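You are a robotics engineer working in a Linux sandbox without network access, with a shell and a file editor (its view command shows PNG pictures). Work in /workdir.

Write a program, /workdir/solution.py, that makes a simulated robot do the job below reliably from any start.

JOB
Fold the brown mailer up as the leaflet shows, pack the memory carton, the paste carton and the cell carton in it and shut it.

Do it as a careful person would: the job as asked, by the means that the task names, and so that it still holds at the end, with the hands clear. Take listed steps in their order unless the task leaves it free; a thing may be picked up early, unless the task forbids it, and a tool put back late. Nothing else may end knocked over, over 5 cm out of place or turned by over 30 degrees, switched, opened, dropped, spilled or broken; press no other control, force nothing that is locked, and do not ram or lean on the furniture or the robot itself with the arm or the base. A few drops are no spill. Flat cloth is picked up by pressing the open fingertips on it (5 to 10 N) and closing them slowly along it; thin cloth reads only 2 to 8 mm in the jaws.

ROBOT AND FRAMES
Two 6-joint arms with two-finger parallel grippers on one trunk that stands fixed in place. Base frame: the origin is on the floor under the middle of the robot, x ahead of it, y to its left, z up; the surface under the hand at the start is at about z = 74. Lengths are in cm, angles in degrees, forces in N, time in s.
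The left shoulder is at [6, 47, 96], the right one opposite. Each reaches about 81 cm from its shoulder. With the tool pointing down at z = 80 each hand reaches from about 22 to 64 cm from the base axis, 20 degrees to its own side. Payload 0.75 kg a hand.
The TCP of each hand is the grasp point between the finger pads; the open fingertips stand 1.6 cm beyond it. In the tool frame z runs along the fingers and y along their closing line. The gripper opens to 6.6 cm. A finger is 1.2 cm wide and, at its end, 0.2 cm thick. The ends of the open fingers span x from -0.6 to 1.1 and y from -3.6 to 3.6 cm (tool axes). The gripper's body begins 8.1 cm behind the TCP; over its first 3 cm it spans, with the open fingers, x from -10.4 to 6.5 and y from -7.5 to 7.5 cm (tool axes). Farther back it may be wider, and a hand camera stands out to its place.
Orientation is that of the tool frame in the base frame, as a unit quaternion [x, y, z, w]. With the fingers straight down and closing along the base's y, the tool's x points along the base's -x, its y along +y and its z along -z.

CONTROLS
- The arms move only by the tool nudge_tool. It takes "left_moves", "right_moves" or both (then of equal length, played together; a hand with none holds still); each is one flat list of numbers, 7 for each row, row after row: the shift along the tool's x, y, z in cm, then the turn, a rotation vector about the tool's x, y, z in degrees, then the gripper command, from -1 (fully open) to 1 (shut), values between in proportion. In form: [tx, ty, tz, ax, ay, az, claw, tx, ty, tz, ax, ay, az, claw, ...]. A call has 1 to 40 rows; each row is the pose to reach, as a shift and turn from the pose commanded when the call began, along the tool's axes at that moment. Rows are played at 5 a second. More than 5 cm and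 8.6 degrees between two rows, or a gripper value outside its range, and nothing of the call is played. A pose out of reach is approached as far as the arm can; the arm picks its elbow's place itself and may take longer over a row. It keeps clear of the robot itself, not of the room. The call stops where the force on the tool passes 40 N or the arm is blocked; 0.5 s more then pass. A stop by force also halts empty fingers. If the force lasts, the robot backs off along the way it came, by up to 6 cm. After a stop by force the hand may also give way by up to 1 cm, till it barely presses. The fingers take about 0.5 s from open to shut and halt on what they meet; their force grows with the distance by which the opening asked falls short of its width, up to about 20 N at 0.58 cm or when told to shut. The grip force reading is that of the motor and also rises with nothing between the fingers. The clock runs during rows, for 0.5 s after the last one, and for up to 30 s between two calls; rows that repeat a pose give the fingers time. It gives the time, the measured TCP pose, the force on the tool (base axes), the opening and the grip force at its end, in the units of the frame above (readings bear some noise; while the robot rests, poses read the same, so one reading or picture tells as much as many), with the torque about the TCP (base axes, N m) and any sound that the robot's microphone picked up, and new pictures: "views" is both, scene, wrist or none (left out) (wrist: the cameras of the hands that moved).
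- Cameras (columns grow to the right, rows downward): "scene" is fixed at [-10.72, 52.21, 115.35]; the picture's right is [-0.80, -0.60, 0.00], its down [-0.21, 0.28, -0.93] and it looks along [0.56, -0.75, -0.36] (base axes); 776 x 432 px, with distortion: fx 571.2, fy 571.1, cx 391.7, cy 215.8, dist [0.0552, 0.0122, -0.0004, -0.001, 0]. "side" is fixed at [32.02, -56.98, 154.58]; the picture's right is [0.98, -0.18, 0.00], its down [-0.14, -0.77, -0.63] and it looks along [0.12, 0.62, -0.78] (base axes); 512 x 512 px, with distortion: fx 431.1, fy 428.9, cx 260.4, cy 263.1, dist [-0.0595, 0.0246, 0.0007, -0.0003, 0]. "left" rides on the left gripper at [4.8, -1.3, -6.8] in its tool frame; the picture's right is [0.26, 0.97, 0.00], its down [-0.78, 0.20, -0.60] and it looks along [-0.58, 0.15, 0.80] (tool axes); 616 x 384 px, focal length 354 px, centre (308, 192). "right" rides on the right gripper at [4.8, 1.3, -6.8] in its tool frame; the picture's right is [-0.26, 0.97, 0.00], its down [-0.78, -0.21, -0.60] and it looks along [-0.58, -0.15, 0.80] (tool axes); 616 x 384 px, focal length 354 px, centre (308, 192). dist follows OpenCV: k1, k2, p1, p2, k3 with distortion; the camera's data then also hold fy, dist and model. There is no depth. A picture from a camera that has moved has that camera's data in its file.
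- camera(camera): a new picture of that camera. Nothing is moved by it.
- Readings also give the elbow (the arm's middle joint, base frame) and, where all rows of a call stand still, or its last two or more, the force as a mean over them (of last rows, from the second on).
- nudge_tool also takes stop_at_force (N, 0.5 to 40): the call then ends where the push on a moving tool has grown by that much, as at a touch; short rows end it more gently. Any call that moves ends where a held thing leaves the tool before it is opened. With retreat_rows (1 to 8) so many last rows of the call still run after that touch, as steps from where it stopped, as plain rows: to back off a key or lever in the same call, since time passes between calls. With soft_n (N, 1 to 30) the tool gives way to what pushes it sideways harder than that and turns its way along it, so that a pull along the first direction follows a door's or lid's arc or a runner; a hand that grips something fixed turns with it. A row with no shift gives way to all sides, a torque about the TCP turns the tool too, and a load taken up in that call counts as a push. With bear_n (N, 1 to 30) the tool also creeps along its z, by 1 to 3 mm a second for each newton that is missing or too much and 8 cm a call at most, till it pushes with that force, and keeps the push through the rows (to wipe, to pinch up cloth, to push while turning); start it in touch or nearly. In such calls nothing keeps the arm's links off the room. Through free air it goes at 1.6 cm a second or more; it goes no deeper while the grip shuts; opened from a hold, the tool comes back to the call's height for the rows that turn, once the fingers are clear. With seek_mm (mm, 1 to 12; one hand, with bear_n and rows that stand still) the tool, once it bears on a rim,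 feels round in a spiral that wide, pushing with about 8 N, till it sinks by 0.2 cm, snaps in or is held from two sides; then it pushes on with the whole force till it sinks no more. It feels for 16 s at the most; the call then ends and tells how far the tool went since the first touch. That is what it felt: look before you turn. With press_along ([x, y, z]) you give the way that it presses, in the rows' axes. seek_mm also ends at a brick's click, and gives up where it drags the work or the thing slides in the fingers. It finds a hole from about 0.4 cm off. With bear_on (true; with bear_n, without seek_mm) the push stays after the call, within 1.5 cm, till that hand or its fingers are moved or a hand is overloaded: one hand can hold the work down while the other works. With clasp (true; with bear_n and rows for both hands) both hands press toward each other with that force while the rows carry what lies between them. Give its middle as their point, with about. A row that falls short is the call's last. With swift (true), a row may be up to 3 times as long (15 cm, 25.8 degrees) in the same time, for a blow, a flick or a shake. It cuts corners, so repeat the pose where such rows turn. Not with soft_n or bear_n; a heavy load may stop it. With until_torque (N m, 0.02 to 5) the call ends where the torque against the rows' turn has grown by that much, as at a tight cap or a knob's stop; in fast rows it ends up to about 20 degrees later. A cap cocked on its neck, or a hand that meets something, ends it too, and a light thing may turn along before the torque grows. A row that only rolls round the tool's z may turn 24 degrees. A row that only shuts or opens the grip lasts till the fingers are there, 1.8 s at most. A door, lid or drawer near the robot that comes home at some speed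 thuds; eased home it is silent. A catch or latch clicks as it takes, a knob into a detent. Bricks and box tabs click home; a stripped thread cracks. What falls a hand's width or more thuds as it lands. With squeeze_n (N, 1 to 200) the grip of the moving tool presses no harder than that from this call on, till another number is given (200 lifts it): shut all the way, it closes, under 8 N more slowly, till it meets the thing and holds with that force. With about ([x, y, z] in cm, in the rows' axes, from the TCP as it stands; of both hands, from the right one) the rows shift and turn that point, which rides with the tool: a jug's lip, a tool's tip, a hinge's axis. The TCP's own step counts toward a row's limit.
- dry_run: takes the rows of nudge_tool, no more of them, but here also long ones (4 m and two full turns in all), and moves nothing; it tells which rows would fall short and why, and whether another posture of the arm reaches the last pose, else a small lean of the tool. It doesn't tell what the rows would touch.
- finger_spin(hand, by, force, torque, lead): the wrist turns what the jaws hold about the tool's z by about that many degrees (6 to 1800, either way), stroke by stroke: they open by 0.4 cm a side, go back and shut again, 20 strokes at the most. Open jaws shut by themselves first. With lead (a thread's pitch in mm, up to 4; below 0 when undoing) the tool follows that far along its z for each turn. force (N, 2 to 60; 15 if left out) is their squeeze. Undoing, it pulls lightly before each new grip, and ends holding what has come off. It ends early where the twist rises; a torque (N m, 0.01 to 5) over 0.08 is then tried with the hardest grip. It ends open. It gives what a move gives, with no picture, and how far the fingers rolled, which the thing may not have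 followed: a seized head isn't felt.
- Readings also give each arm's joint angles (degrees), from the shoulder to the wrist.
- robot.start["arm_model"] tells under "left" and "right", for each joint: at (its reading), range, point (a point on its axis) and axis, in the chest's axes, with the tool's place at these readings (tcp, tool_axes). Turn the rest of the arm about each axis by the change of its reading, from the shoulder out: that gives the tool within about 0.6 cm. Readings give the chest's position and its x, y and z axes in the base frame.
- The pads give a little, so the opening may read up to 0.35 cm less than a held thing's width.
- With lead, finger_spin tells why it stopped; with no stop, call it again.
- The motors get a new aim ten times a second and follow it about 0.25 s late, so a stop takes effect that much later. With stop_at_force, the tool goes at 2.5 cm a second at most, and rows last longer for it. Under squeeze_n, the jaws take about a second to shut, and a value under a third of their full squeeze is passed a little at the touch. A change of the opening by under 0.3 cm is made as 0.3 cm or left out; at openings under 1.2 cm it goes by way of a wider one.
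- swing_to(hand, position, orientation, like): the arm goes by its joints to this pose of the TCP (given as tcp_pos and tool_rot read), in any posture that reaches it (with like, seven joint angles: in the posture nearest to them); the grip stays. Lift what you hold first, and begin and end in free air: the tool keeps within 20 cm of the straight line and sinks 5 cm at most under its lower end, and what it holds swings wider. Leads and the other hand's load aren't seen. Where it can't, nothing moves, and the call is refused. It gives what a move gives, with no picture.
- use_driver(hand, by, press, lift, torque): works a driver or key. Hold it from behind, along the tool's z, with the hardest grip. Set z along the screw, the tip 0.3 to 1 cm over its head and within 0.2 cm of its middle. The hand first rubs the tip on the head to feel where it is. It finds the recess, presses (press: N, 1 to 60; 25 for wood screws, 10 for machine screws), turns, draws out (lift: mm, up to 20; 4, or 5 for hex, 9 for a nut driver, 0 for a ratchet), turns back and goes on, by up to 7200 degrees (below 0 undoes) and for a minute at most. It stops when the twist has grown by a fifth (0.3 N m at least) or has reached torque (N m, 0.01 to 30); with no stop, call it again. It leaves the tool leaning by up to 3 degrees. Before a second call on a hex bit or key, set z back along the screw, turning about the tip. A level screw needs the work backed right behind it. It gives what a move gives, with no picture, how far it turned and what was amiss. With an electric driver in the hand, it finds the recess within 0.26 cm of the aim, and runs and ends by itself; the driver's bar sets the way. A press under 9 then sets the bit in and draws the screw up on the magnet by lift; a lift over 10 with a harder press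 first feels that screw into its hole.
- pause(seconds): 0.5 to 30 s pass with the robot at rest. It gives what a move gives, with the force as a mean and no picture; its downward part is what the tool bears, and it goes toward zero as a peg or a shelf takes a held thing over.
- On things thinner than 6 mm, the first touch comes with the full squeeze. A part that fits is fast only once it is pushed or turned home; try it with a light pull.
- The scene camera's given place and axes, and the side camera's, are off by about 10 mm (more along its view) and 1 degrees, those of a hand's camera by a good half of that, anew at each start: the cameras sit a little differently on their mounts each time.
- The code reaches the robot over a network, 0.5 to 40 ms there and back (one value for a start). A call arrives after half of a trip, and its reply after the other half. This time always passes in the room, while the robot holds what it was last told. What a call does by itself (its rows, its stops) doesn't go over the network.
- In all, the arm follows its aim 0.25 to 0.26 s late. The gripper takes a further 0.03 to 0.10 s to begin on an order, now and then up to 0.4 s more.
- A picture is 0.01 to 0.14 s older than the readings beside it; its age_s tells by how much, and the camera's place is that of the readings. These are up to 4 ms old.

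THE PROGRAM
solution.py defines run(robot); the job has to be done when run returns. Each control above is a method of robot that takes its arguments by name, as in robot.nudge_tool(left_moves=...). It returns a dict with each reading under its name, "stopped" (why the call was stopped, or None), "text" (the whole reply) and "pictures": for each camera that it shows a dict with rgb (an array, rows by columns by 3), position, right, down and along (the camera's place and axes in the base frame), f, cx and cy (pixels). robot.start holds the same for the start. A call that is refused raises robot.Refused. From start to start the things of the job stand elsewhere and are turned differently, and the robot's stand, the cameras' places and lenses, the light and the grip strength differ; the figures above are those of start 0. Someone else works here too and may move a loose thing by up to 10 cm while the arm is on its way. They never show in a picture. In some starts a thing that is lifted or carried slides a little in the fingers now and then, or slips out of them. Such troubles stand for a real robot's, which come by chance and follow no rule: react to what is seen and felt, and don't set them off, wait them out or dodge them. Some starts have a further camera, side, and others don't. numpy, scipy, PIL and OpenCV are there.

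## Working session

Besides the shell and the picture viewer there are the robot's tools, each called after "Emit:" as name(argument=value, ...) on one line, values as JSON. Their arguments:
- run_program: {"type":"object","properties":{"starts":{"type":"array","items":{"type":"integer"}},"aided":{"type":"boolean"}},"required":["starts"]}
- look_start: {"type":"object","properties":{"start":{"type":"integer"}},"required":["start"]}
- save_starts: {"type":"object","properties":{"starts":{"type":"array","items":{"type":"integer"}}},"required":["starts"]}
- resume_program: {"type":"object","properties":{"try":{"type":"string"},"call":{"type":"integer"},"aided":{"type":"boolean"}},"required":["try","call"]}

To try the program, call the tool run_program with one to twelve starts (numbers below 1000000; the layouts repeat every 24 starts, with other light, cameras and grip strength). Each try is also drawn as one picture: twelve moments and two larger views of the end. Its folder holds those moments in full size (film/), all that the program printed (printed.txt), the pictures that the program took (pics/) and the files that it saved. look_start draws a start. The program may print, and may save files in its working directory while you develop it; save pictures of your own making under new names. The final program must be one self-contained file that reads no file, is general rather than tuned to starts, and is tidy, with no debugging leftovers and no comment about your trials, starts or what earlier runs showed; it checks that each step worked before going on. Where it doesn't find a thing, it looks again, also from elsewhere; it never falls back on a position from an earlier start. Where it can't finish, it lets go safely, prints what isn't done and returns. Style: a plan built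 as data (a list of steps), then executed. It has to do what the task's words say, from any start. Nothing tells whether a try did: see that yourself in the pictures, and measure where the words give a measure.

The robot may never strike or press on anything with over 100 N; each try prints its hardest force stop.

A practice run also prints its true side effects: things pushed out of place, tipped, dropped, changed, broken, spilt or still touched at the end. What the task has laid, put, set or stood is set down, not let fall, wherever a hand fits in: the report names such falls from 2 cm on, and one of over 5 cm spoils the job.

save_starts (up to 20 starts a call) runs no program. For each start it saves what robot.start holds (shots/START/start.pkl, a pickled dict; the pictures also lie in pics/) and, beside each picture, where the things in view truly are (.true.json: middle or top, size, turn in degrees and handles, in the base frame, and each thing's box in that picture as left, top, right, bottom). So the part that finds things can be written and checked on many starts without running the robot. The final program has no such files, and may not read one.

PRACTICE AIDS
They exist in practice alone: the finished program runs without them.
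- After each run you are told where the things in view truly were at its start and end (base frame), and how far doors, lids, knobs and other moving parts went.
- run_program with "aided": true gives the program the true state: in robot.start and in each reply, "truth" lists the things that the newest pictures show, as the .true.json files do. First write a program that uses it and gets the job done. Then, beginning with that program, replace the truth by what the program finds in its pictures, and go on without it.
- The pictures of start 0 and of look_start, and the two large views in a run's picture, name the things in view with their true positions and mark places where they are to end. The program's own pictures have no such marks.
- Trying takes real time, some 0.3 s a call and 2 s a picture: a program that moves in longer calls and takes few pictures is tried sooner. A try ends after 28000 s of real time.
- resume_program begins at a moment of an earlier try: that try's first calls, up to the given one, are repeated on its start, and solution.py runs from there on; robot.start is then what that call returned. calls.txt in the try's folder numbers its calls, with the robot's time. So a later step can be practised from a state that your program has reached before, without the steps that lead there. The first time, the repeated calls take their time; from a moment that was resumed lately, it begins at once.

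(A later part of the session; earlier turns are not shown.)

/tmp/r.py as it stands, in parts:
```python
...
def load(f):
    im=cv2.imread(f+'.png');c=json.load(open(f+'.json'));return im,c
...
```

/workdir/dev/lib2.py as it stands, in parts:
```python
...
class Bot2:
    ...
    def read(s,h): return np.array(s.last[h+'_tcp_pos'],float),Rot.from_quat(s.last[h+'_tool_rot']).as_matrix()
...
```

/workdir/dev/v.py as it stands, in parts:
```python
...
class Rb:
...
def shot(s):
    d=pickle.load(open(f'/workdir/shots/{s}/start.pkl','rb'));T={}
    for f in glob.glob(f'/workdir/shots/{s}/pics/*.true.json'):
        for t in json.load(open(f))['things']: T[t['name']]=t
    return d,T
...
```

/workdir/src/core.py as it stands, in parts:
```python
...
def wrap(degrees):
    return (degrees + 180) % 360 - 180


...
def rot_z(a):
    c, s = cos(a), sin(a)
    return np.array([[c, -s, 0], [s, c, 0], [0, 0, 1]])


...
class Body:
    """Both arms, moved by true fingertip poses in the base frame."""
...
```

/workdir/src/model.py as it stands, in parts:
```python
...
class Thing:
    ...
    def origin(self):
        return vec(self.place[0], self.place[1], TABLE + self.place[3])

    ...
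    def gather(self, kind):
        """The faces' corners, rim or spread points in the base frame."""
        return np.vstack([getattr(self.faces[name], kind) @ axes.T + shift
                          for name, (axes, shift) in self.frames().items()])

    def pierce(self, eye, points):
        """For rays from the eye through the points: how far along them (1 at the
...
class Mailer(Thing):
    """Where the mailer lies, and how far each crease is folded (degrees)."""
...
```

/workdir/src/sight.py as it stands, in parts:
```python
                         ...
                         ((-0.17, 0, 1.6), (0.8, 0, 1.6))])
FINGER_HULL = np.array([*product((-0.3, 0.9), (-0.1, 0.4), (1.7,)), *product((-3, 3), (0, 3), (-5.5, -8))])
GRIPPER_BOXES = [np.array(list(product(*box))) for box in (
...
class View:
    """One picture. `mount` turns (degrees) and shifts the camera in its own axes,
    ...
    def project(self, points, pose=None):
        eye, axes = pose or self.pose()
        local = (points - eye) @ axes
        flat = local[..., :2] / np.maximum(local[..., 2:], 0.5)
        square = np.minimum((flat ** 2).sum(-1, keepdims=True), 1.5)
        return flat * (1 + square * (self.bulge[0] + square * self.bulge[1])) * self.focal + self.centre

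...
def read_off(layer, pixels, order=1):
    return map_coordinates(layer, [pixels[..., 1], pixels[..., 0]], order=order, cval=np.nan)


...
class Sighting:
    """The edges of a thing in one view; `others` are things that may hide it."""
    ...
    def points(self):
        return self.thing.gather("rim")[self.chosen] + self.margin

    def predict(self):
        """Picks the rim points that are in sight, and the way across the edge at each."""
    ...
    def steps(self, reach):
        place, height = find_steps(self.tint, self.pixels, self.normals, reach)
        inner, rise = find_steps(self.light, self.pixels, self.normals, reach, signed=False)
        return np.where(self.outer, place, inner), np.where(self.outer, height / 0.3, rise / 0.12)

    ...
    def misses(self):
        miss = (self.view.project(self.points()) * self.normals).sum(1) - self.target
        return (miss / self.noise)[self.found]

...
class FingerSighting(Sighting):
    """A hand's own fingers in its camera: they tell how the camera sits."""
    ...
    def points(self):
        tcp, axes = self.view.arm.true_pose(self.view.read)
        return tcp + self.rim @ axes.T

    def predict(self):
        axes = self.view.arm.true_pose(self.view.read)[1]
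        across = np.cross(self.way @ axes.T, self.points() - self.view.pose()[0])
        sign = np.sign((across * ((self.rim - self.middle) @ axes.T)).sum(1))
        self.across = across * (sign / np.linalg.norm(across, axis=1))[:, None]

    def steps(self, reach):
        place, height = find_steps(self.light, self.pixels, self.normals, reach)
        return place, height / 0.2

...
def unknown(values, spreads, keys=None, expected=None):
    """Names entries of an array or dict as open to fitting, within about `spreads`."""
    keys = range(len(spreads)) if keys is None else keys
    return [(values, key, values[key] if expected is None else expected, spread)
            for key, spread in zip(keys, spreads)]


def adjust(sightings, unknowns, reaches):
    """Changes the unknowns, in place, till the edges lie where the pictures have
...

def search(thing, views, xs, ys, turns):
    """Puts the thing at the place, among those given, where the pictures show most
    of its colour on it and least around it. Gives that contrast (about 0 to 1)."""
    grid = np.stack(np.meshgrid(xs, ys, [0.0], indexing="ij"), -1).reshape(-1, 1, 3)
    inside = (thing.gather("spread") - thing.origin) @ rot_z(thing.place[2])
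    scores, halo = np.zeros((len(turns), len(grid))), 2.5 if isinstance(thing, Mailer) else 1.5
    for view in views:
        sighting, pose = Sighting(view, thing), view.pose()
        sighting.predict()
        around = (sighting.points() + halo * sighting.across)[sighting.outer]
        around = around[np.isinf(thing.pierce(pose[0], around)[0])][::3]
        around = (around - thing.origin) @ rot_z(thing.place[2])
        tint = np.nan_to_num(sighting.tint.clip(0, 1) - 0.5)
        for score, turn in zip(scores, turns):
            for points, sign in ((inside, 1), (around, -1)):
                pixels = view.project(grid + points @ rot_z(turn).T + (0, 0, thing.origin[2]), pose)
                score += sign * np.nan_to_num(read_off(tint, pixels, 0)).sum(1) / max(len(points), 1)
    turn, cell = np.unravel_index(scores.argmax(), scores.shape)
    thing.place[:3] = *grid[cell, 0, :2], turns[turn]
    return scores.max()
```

View /tmp/m.png

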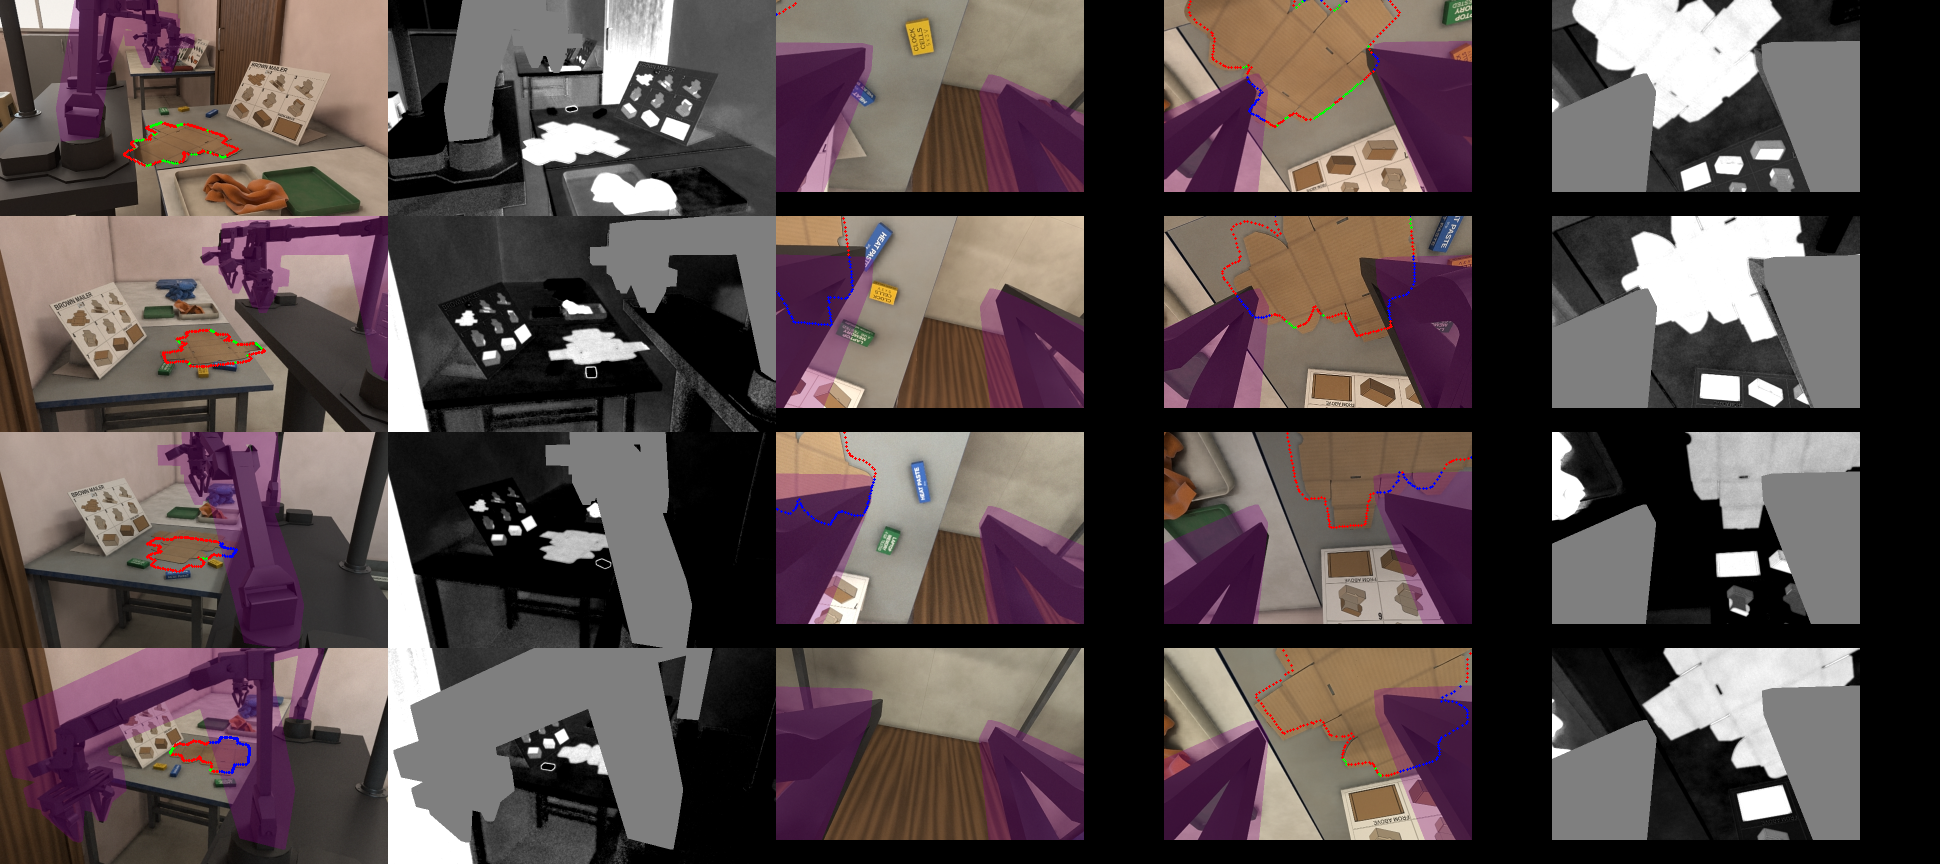

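```bash
cd /workdir; python3 - <<'E'
s=open('src/sight.py').read()
a=s.index("def search(")
s=s[:a]+'''def search(thing, views, xs, ys, turns, loose=0):
    """Puts the thing at the place, among those given, where the pictures show most
    of its colour on it and least around it; each view may be off by `loose` steps."""
    grid = np.stack(np.meshgrid(xs, ys, thing.origin[2], indexing="ij"), -1)
    inside = (thing.gather("spread") - thing.origin) @ rot_z(thing.place[2])
    scores, halo = np.zeros((len(turns), len(xs), len(ys))), 2.5 if isinstance(thing, Mailer) else 1.5
    for view in views:
        sighting, pose = Sighting(view, thing), view.pose()
        sighting.predict()
        around = (sighting.points() + halo * sighting.across)[sighting.outer]
        around = around[np.isinf(thing.pierce(pose[0], around)[0])][::3]
        around = (around - thing.origin) @ rot_z(thing.place[2])
        tint = np.nan_to_num(sighting.tint.clip(0, 1) - 0.5)
        for score, turn in zip(scores, turns):
            on, off = (np.nan_to_num(read_off(tint, view.project(grid + points @ rot_z(turn).T, pose), 0))
                       .sum(2) / max(len(points), 1) for points in (inside, around))
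            score += 0.1 * (on - off) + 0.9 * cv2.dilate(on - off, np.ones((2 * loose + 1,) * 2))
    turn, i, j = np.unravel_index(scores.argmax(), scores.shape)
    thing.place[:3] = xs[i], ys[j], turns[turn]
    return scores
'''
s=s.replace("*product((-3, 3), (0, 3), (-5.5, -8))])","*product((-2.9, 2.5), (0, 3.2), (-5.5, -8))])")
open('src/sight.py','w').write(s)
E
cat > /tmp/t.py <<'E'
exec(open('/workdir/dev/v.py').read())
X=pickle.load(open('/workdir/dev/mounts.pkl','rb'))
for s in range(24):
    d,T=shot(s);b=Body(Rb(d));M={c:np.zeros(6) for c in d['pictures']};t0=time.time();o=[]
    V={c:View(c,p,b,M[c]) for c,p in d['pictures'].items()}
    for i,h in enumerate(('left','right')):
        f=FingerSighting(V[h]);adjust([f],unknown(M[h],[.4]*3+[.5]*3),(4,3,2,1,.5,.3,.2))
        cam=b[h].read[1].T@V[h].given[1];o.append((np.abs(cam@M[h][3:]-X[2*s+i][3:]).max().round(2),f.found.mean().round(2),f.misses().std().round(2)))
    V={c:View(c,p,b,M[c]) for c,p in d['pictures'].items() if c!='side'}
    tu=np.arange(-180,180,8.);t1=time.time();m=Mailer((42,-15,0));sc=search(m,V.values(),np.arange(26,66,2.),np.arange(-46,16,2.),tu,2);t=T['brown mailer']
    sc=sc.max((1,2));print(s,np.array(o).ravel(),sc.max().round(2),sc[abs(wrap(tu-m.place[2]))>40].max().round(2),m.place[:2]-t['centre'][:2],wrap(m.place[2]-t['yaw']-90))
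E
python3 /tmp/t.py
```

```text
0 [0.1  0.88 1.2  0.14 0.98 0.55] 1.37 0.91 [ 0.1 -1. ] 3.0
1 [0.04 1.   1.17 0.19 1.   0.73] 1.44 0.99 [2.6 2.5] 3.0
2 [0.14 0.94 0.4  0.25 0.98 1.76] 1.34 0.92 [-0.8  0.5] -3.0
3 [0.2  0.86 1.22 0.07 1.   0.39] 1.1 1.0 [-7.8  2. ] 119.0
4 [0.13 1.   0.27 0.1  0.98 0.65] 1.51 0.99 [1.5 1.2] -3.0
5 [0.15 0.94 0.5  0.03 0.99 0.47] 1.18 1.16 [ 3.2 -0.7] -1.0
6 [0.17 1.   0.79 0.06 0.94 0.62] 1.28 0.89 [2.1 3.3] -2.0
7 [0.07 0.91 0.69 0.09 0.98 0.89] 1.29 0.92 [0.8 0.1] 2.0
8 [0.1  0.99 0.21 0.09 0.99 0.48] 1.05 0.82 [2.2 3.6] -1.0
9 [0.11 0.98 0.65 0.69 0.79 1.64] 1.26 0.93 [0.6 2.7] 3.0
10 [0.09 0.98 0.8  0.06 0.94 1.28] 1.02 0.93 [4.  2.5] -2.0
11 [0.11 0.99 0.54 0.09 0.95 0.31] 1.21 1.0 [3.  1.1] -5.0
12 [0.2  0.92 1.85 0.1  0.99 1.  ] 1.46 0.96 [2.1 2.4] 1.0
13 [0.13 0.99 0.54 0.12 1.   0.97] 1.23 0.86 [1.2 1. ] -3.0
14 [0.15 0.89 0.95 0.04 1.   0.82] 1.35 0.89 [1.5 0.7] 5.0
15 [0.04 0.99 0.52 0.04 1.   0.23] 0.82 0.75 [0.6 2.8] -109.0
16 [0.34 1.   0.49 0.08 0.98 0.63] 1.15 1.14 [-1.2  3.4] -3.0
17 [0.05 1.   0.81 0.05 1.   0.45] 1.51 1.0 [-0.1  0.7] 2.0
18 [0.44 0.98 0.42 0.07 0.99 0.46] 0.69 0.54 [-1.2 -0.6] 4.0
19 [0.12 0.95 0.8  0.06 0.99 0.71] 1.22 1.2 [-5.7  4.4] 107.0
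20 [0.11 0.99 0.47 0.03 0.99 0.54] 1.34 0.95 [1.5 1.5] 1.0
21 [0.1  0.88 0.78 0.09 0.98 0.79] 0.71 0.62 [0.6 0.7] 0.0
22 [0.3  1.   0.31 0.2  0.98 0.71] 1.39 1.18 [-2.2 -0.7] -4.0
23 [0.12 1.   0.48 0.12 0.98 0.75] 1.09 1.0 [ 3.5 -1.5] 1.0
```

```bash
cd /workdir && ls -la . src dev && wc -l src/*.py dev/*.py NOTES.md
```

```text
.:
total 96
drwxr-xr-x  8 agent agent  4096 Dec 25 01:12 .
drwxr-xr-x 22 root  root   4096 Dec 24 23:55 ..
-rw-r--r--  1 agent agent 12264 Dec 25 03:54 NOTES.md
drwxr-xr-x  2 agent agent  4096 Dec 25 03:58 dev
drwxr-xr-x  2 agent agent  4096 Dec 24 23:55 pics
drwxr-xr-x 61 agent agent  4096 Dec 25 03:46 runs
drwxr-xr-x 26 agent agent  4096 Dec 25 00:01 shots
-rw-r--r--  1 agent agent 53131 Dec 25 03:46 solution.py
drwxr-xr-x  2 agent agent  4096 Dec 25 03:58 src
drwxr-xr-x  3 agent agent  4096 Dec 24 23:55 start0

dev:
total 156
drwxr-xr-x 2 agent agent  4096 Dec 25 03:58 .
drwxr-xr-x 8 agent agent  4096 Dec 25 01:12 ..
-rw-r--r-- 1 agent agent  2275 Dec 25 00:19 cal.py
-rw-r--r-- 1 agent agent  3813 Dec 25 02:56 clear.py
-rw-r--r-- 1 agent agent 15814 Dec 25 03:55 core_old.py
-rw-r--r-- 1 agent agent  1778 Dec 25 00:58 exp_pinch.py
-rw-r--r-- 1 agent agent  1753 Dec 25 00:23 fake.py
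-rw-r--r-- 1 agent agent  2503 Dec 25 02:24 fake2.py
-rw-r--r-- 1 agent agent  3401 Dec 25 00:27 finger.py
-rw-r--r-- 1 agent agent  4005 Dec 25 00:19 flat.py
-rw-r--r-- 1 agent agent  3522 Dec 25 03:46 h.py
-rw-r--r-- 1 agent agent  1949 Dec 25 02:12 keep.py
-rw-r--r-- 1 agent agent   816 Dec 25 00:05 kin.py
-rw-r--r-- 1 agent agent   427 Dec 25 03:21 lg.py
-rw-r--r-- 1 agent agent  1760 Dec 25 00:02 lib0.py
-rw-r--r-- 1 agent agent  4919 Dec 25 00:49 lib1.py
-rw-r--r-- 1 agent agent  4729 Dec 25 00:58 lib2.py
-rw-r--r-- 1 agent agent  1903 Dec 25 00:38 maps.py
-rw-r--r-- 1 agent agent  3153 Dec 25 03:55 model_old.py
-rw-r--r-- 1 agent agent   929 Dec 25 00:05 mont.py
-rw-r--r-- 1 agent agent  3866 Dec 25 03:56 mounts.pkl
-rw-r--r-- 1 agent agent 30020 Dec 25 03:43 ops.py
-rw-r--r-- 1 agent agent  5743 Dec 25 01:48 ops_old.py
-rw-r--r-- 1 agent agent   354 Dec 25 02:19 q.py
-rw-r--r-- 1 agent agent  1325 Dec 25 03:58 v.py
-rwxr-xr-x 1 agent agent    93 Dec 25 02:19 x.sh

src:
total 48
drwxr-xr-x 2 agent agent  4096 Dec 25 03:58 .
drwxr-xr-x 8 agent agent  4096 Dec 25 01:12 ..
-rw-r--r-- 1 agent agent 15766 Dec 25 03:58 core.py
-rw-r--r-- 1 agent agent  6868 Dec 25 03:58 model.py
-rw-r--r-- 1 agent agent 13340 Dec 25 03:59 sight.py
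   388 src/core.py
   152 src/model.py
   251 src/sight.py
    34 dev/cal.py
    60 dev/clear.py
   389 dev/core_old.py
    31 dev/exp_pinch.py
    29 dev/fake.py
    39 dev/fake2.py
    54 dev/finger.py
    56 dev/flat.py
    64 dev/h.py
    29 dev/keep.py
    17 dev/kin.py
     5 dev/lg.py
    37 dev/lib0.py
    91 dev/lib1.py
    80 dev/lib2.py
    25 dev/maps.py
    75 dev/model_old.py
    17 dev/mont.py
   357 dev/ops.py
    84 dev/ops_old.py
     5 dev/q.py
    23 dev/v.py
    77 NOTES.md
  2469 total
```

```bash
cd /workdir && cat src/core.py
```

```text
"""Folds the brown mailer, packs the three cartons in it and shuts it."""
import re
from copy import deepcopy
from dataclasses import dataclass, field, replace
from itertools import product

import cv2
import numpy as np
from scipy.ndimage import map_coordinates
from scipy.spatial.transform import Rotation

# ---------------------------------------------------------------- geometry

TABLE = 74.0
SIDES = {"left": 1, "right": -1}
OTHER = {"left": "right", "right": "left"}


class Failed(Exception):
    """A step did not come out as it should."""


class Stopped(Failed):
    """The robot ended a move early."""


def vec(*values):
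    return np.array(values, float)


def unit(v):
    return np.asarray(v, float) / np.linalg.norm(v)


def sin(degrees):
    return np.sin(np.radians(degrees))


def cos(degrees):
    return np.cos(np.radians(degrees))


def wrap(degrees):
    return (degrees + 180) % 360 - 180


def rot_x(a):
    c, s = cos(a), sin(a)
    return np.array([[1, 0, 0], [0, c, -s], [0, s, c]])


def rot_y(a):
    c, s = cos(a), sin(a)
    return np.array([[c, 0, s], [0, 1, 0], [-s, 0, c]])


def rot_z(a):
    c, s = cos(a), sin(a)
    return np.array([[c, -s, 0], [s, c, 0], [0, 0, 1]])


def rot(vector):
    return Rotation.from_rotvec(vector, degrees=True).as_matrix()


def turn_between(a, b):
    """Rotation vector in degrees, in the axes of a, that leads from a to b."""
    return Rotation.from_matrix(a.T @ b).as_rotvec(degrees=True)


def heading(azimuth):
    return vec(cos(azimuth), sin(azimuth), 0)


def aim(azimuth, tilt, camera):
    """Tool axes: down with the hand camera toward the azimuth `camera`, then
    tilted so that the fingertips lead toward `azimuth`."""
    x = heading(camera)
    down = np.column_stack([x, np.cross([0, 0, -1], x), [0, 0, -1]])
    return rot(heading(azimuth - 90) * tilt) @ down


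# ---------------------------------------------------------------- the arms

UPPER_ARM = vec(5.955, 0, 30)
FOREARM = 30.0
WRIST_TO_TCP = 19.97
OPEN = 6.6
JOINT_LOW = vec(-170, -100, 16, -172, 6, -172)
JOINT_HIGH = vec(170, 68, 174, 172, 123, 172)
JOINT_ROOM = vec(20, 6, 14, 50, 14, 25)
JOINT_STIFFNESS = vec(43, 265, 227, 10, 37, 10.4)
LAG_FORWARD = vec(0.12, 0.45, 0.35, 0.0, 0.25, 0.3)
LAG_BACKWARD = vec(0.05, -0.8, -0.5, -0.4, -0.25, -0.2)

# Balls (x, y, z, radius) about the TCP that have to stay off the robot's base,
# the base's front edge (x, z), and the gripper's corners that may meet the table.
HAND_BALLS = np.array([[x, y * s, z, r] for s in (1, -1) for x, y, z, r in (
    (0, 0, 2.2, 2.4), (0, 3.6, -4.6, 3.9), (0, 5.2, -8.6, 3.6), (5.4, 1.4, -8, 1.5),
    (-10, 1, -11.1, 2.3), (-0.6, 0, -18.4, 4.8), (0, 0, -14, 4.2), (0.2, 3.5, -0.2, 2.1))])
BASE_EDGE = vec(16.7, 82.3)
HAND_CORNERS = np.array([[x, y * s, z] for s in (1, -1) for x, y, z in (
    (2, 7.5, -8.1), (-2, 7.5, -8.1), (6.3, 2.5, -7.5), (-11, 3, -11))])


def shoulder(side):
    return vec(6, 47 * SIDES[side], 96)


def forward(side, q, jacobian=False):
    """TCP position and tool axes for six joint angles."""
    g, root = -SIDES[side], shoulder(side)
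    waist = rot_z(g * q[0])
    upper = waist @ rot_y(q[1])
    lower = upper @ rot_y(q[2])
    rolled = lower @ rot_z(g * q[3])
    hand = rolled @ rot_y(q[4])
    elbow = root + upper @ UPPER_ARM
    wrist = elbow + lower[:, 2] * FOREARM
    tcp = wrist + hand[:, 2] * WRIST_TO_TCP
    if not jacobian:
        return tcp, hand @ rot_z(g * q[5])
    axes = np.array([g * waist[:, 2], waist[:, 1], upper[:, 1],
                     g * lower[:, 2], rolled[:, 1], g * hand[:, 2]])
    return axes, np.array([root, root, elbow, wrist, wrist, wrist])


def inverse(side, tcp, axes):
    """Joint angles, elbow up, for a tool pose; None beyond the arm's length."""
    g, length = -SIDES[side], np.linalg.norm(UPPER_ARM)
    wrist = tcp - axes[:, 2] * WRIST_TO_TCP - shoulder(side)
    bend = (wrist @ wrist - length ** 2 - FOREARM ** 2) / (2 * FOREARM * length)
    if abs(bend) > 1:
        return None
    bend = np.degrees(np.arccos(bend))
    crank = np.degrees(np.arctan2(UPPER_ARM[0], UPPER_ARM[2]))
    waist = np.degrees(np.arctan2(wrist[1], wrist[0]))
    lift = np.degrees(np.arctan2(np.hypot(*wrist[:2]), wrist[2])
                      - np.arctan2(FOREARM * sin(bend), length + FOREARM * cos(bend))) - crank
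    w = (rot_z(waist) @ rot_y(lift + bend + crank)).T @ axes
    hand = np.degrees([g * np.arctan2(w[1, 2], w[0, 2]), np.arccos(np.clip(w[2, 2], -1, 1)),
                       g * np.arctan2(w[2, 1], -w[2, 0])])
    return np.r_[g * waist, lift, bend + crank, hand]


@dataclass
class Hand:
    """Where a hand is to be. `tip` is the point between the fingertips, or,
    with `finger` = +-1, the inner edge of the fingertip on that side of the
    tool's y. `push` is the force to put on what the tip touches."""
    tip: np.ndarray
    axes: np.ndarray
    width: float = 0.0
    finger: int = 0
    push: np.ndarray = field(default_factory=lambda: np.zeros(3))
    shut: bool = False

    @property
    def lever(self):
        return self.axes @ vec(0.31, self.finger * self.width / 2, 1.6)

    @property
    def tcp(self):
        return self.tip - self.lever

    @property
    def claw(self):
        return 1.0 if self.shut else float(np.clip(1 - 2 * self.width / OPEN, -1, 1))

    def by_finger(self, finger):
        other = replace(self, finger=finger)
        return replace(other, tip=self.tcp + other.lever)

    def moved(self, shift, **changes):
        return replace(self, tip=self.tip + shift, **changes)

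    def raised(self, height, **changes):
        return self.moved(vec(0, 0, height), push=np.zeros(3), **changes)

    def backed(self, distance, **changes):
        return self.moved(-self.axes[:, 2] * distance, push=np.zeros(3), **changes)

    def toward(self, end, part):
        """The pose that lies this part of the way to `end`."""
        start = self.by_finger(end.finger)
        return replace(end, tip=start.tip + (end.tip - start.tip) * part,
                       axes=start.axes @ rot(turn_between(start.axes, end.axes) * part),
                       width=start.width + (end.width - start.width) * part,
                       push=start.push + (end.push - start.push) * part)


class Arm:
    """One arm: how its readings differ from the truth, and what it was last told."""

    def __init__(self, side, reading):
        self.side = side
        self.offset = np.zeros(6)
        self.shift = np.zeros(3)
        self.drift = np.zeros(6)
        self.take(reading)
        self.restart()

    def take(self, reading):
        self.read = (vec(*reading[self.side + "_tcp_pos"]),
                     Rotation.from_quat(reading[self.side + "_tool_rot"]).as_matrix())
        self.width = reading[self.side + "_grip_width"]
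        self.force = vec(*reading[self.side + "_wrist_force"])

    def restart(self):
        """After a stop the robot's command is the pose that it measures."""
        self.command = self.read
        self.goal = self.now()

    def true_pose(self, read):
        tcp, axes = forward(self.side, inverse(self.side, *read) + self.offset)
        return tcp + self.shift, axes

    def now(self, finger=0):
        tcp, axes = self.true_pose(self.read)
        hand = Hand(tcp, axes, self.width, finger)
        return hand.moved(hand.lever)

    def joints(self, hand):
        """True joint angles for a pose, or None where the arm can't take it."""
        q = inverse(self.side, hand.tcp - self.shift, hand.axes)
        if q is None or (q - self.offset < JOINT_LOW).any() or (q - self.offset > JOINT_HIGH).any():
            return None
        return q

    def ease(self, hands):
        """How well the arm can follow these poses: below 0 not at all, 1 with room to spare."""
        worst, last = 1.0, None
        for hand in hands:
            q = inverse(self.side, hand.tcp - self.shift, hand.axes)
            if q is None:
                return -9.0
            q, tcp = q - self.offset, hand.tcp
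            gap = (tcp + HAND_BALLS[:, :3] @ hand.axes.T)[:, ::2] - BASE_EDGE
            base = np.linalg.norm(np.maximum(gap, 0), axis=1) + np.minimum(gap.max(1), 0)
            table = tcp[2] + (HAND_CORNERS @ hand.axes[2]).min() - TABLE
            worst = min(worst, *(np.minimum(q - JOINT_LOW, JOINT_HIGH - q) / JOINT_ROOM),
                        ((base - HAND_BALLS[:, 3]).min() - 0.5) / 2, (table - 0.5) / 1.5)
            if last is not None and np.abs(q - last).max() > 150:
                return -9.0
            last = q
        return worst

    def give(self, q, hand):
        """How far the soft joints must be led on to exert the hand's push."""
        axes, points = forward(self.side, q, jacobian=True)
        torque = (np.cross(hand.tip - points, hand.push) * axes).sum(1) / 100
        return np.degrees(torque / JOINT_STIFFNESS)

    def commands(self, hands):
        """Poses to ask for so that the arm truly passes through these."""
        last = inverse(self.side, self.goal.tcp - self.shift, self.goal.axes)
        last = last + self.give(last, self.goal)
        poses, drift = [], self.drift
        for hand in hands:
            q = self.joints(hand)
            if q is None:
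                raise Failed(f"the {self.side} arm can't reach {hand.tip.round(1)}")
            q = q + self.give(q, hand)
            drift = np.clip(drift + wrap(q - last) / 0.1, -1, 1)
            lag = (LAG_FORWARD + LAG_BACKWARD + drift * (LAG_FORWARD - LAG_BACKWARD)) / 2
            poses.append(forward(self.side, q - self.offset + lag))
            last = q
        self.drift = drift
        return poses


class Body:
    """Both arms, moved by true fingertip poses in the base frame."""

    def __init__(self, robot):
        self.robot = robot
        self.reply = robot.start
        self.arms = {side: Arm(side, robot.start) for side in SIDES}
        self.clicks = 0
        self.carrying = False

    def __getitem__(self, side):
        return self.arms[side]

    def note(self, reply):
        self.reply = reply
        for arm in self.arms.values():
            arm.take(reply)
        self.clicks += "click" in reply["text"]

    def choose(self, side, poses, *choices):
        """The first values among the choices with which `poses` comes easily to the arm."""
        best = (-np.inf, None)
        for ranks in product(*(range(len(values)) for values in choices)):
            values = [options[rank] for options, rank in zip(choices, ranks)]
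            if 1 - 0.04 * sum(ranks) > best[0]:
                ease = self[side].ease(poses(*values))
                if ease > 0 and ease - 0.04 * sum(ranks) > best[0]:
                    best = (ease - 0.04 * sum(ranks), values)
        if best[1] is None:
            raise Failed(f"the {side} arm can't reach {poses(*values)[0].tip.round(1)}")
        return best[1]

    def move(self, step=3.0, turn=7.0, dwell=0, squeeze=None, swift=False, **ways):
        """Leads each hand named through its list of poses, in step with the other."""
        ways = {side: way if isinstance(way, list) else [way] for side, way in ways.items()}
        rows = {side: [self[side].goal] for side in ways}
        for k in range(max(map(len, ways.values()))):
            legs = {side: (rows[side][-1], way[min(k, len(way) - 1)]) for side, way in ways.items()}
            count = max(max(np.linalg.norm(b.tip - a.by_finger(b.finger).tip) / step,
                            np.linalg.norm(turn_between(a.axes, b.axes)) / turn,
                            np.linalg.norm(b.push - a.push) / 5, 1) for a, b in legs.values())
            count = int(np.ceil(count - 1e-6))
            for side, (a, b) in legs.items():
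                rows[side] += [a.toward(b, (i + 1) / count) for i in range(count)]
        self.play({side: way[1:] + way[-1:] * dwell for side, way in rows.items()}, squeeze, swift)

    def play(self, rows, squeeze=None, swift=False):
        """Sends rows of hand poses. Where card merely slides in the fingers the
        robot stops and drops both hands' aims; they are then taken up again."""
        poses = {side: self[side].commands(way) for side, way in rows.items()}
        todo = [{side: (*poses[side][k], way[k]) for side, way in rows.items()}
                for k in range(len(next(iter(rows.values()))))]
        options = {name: value for name, value in (("squeeze_n", squeeze), ("swift", swift)) if value}
        slides = 0
        while todo:
            todo = self.split(todo, 3 if swift else 1)
            aims = {side: (*arm.command, arm.goal) for side, arm in self.arms.items()}
            try:
                self.send(todo[:40], options)
                todo = todo[40:]
            except Stopped as stop:
                row, slides = re.search(r"row (\d+).*left the tool", str(stop)), slides + 1
                if row is None or slides > 3 or self.carrying:
                    raise
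                todo = [{**aims, **step} for step in todo[max(int(row[1]) - 1, 0):]]

    def split(self, todo, stride):
        """The same way in rows that are short enough for the robot."""
        last, plan = {side: arm.command for side, arm in self.arms.items()}, []
        for step in todo:
            legs = {side: (tcp - last[side][0], turn_between(last[side][1], axes))
                    for side, (tcp, axes, _) in step.items()}
            count = 1 + int(max(max(np.linalg.norm(shift) / 4.9, np.linalg.norm(turn) / 8.5)
                                for shift, turn in legs.values()) / stride)
            plan += [{side: (last[side][0] + shift * part, last[side][1] @ rot(turn * part), step[side][2])
                      for side, (shift, turn) in legs.items()} for part in np.arange(1, count + 1) / count]
            last = step
        return plan

    def send(self, plan, options):
        call = dict(options)
        for side in plan[0]:
            origin, frame = self[side].command
            call[side + "_moves"] = [
                float(value) for tcp, axes, hand in (row[side] for row in plan)
                for value in (*frame.T @ (tcp - origin), *turn_between(frame, axes), hand.claw)]
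        self.note(self.robot.nudge_tool(**call))
        text = self.reply["text"]
        why = self.reply["stopped"] or next(
            (words for words in ("out of reach", "meet the robot") if words in text), None)
        if why:
            for arm in self.arms.values():
                arm.restart()
            raise Stopped(str(why))
        for side, (tcp, axes, hand) in plan[-1].items():
            self[side].command, self[side].goal = (tcp, axes), hand

    def swing(self, **goals):
        """Goes through free air: the tips on straight lines, the wrists by their joints."""
        ends = {}
        for side, goal in goals.items():
            arm = self[side]
            start, q = arm.goal.by_finger(goal.finger), arm.joints(goal)
            if q is None:
                raise Failed(f"the {side} arm can't reach {goal.tip.round(1)}")
            ends[side] = (start, inverse(side, start.tcp - arm.shift, start.axes), q)
        count = 1 + int(max(max(np.abs(b - a).max() / 7, np.linalg.norm(goals[side].tip - start.tip) / 4)
                            for side, (start, a, b) in ends.items()))
        rows = {side: [] for side in goals}
        for side, (start, a, b) in ends.items():
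            for part in np.arange(1, count + 1) / count:
                tcp, axes = forward(side, a + (b - a) * part)
                hand = replace(goals[side], tip=tcp + self[side].shift, axes=axes)
                hand = hand.moved(hand.lever)
                line = start.toward(goals[side], part).tip
                rows[side].append(hand.raised(max(line[2] - hand.tip[2], 0)))
        self.play(rows)
```

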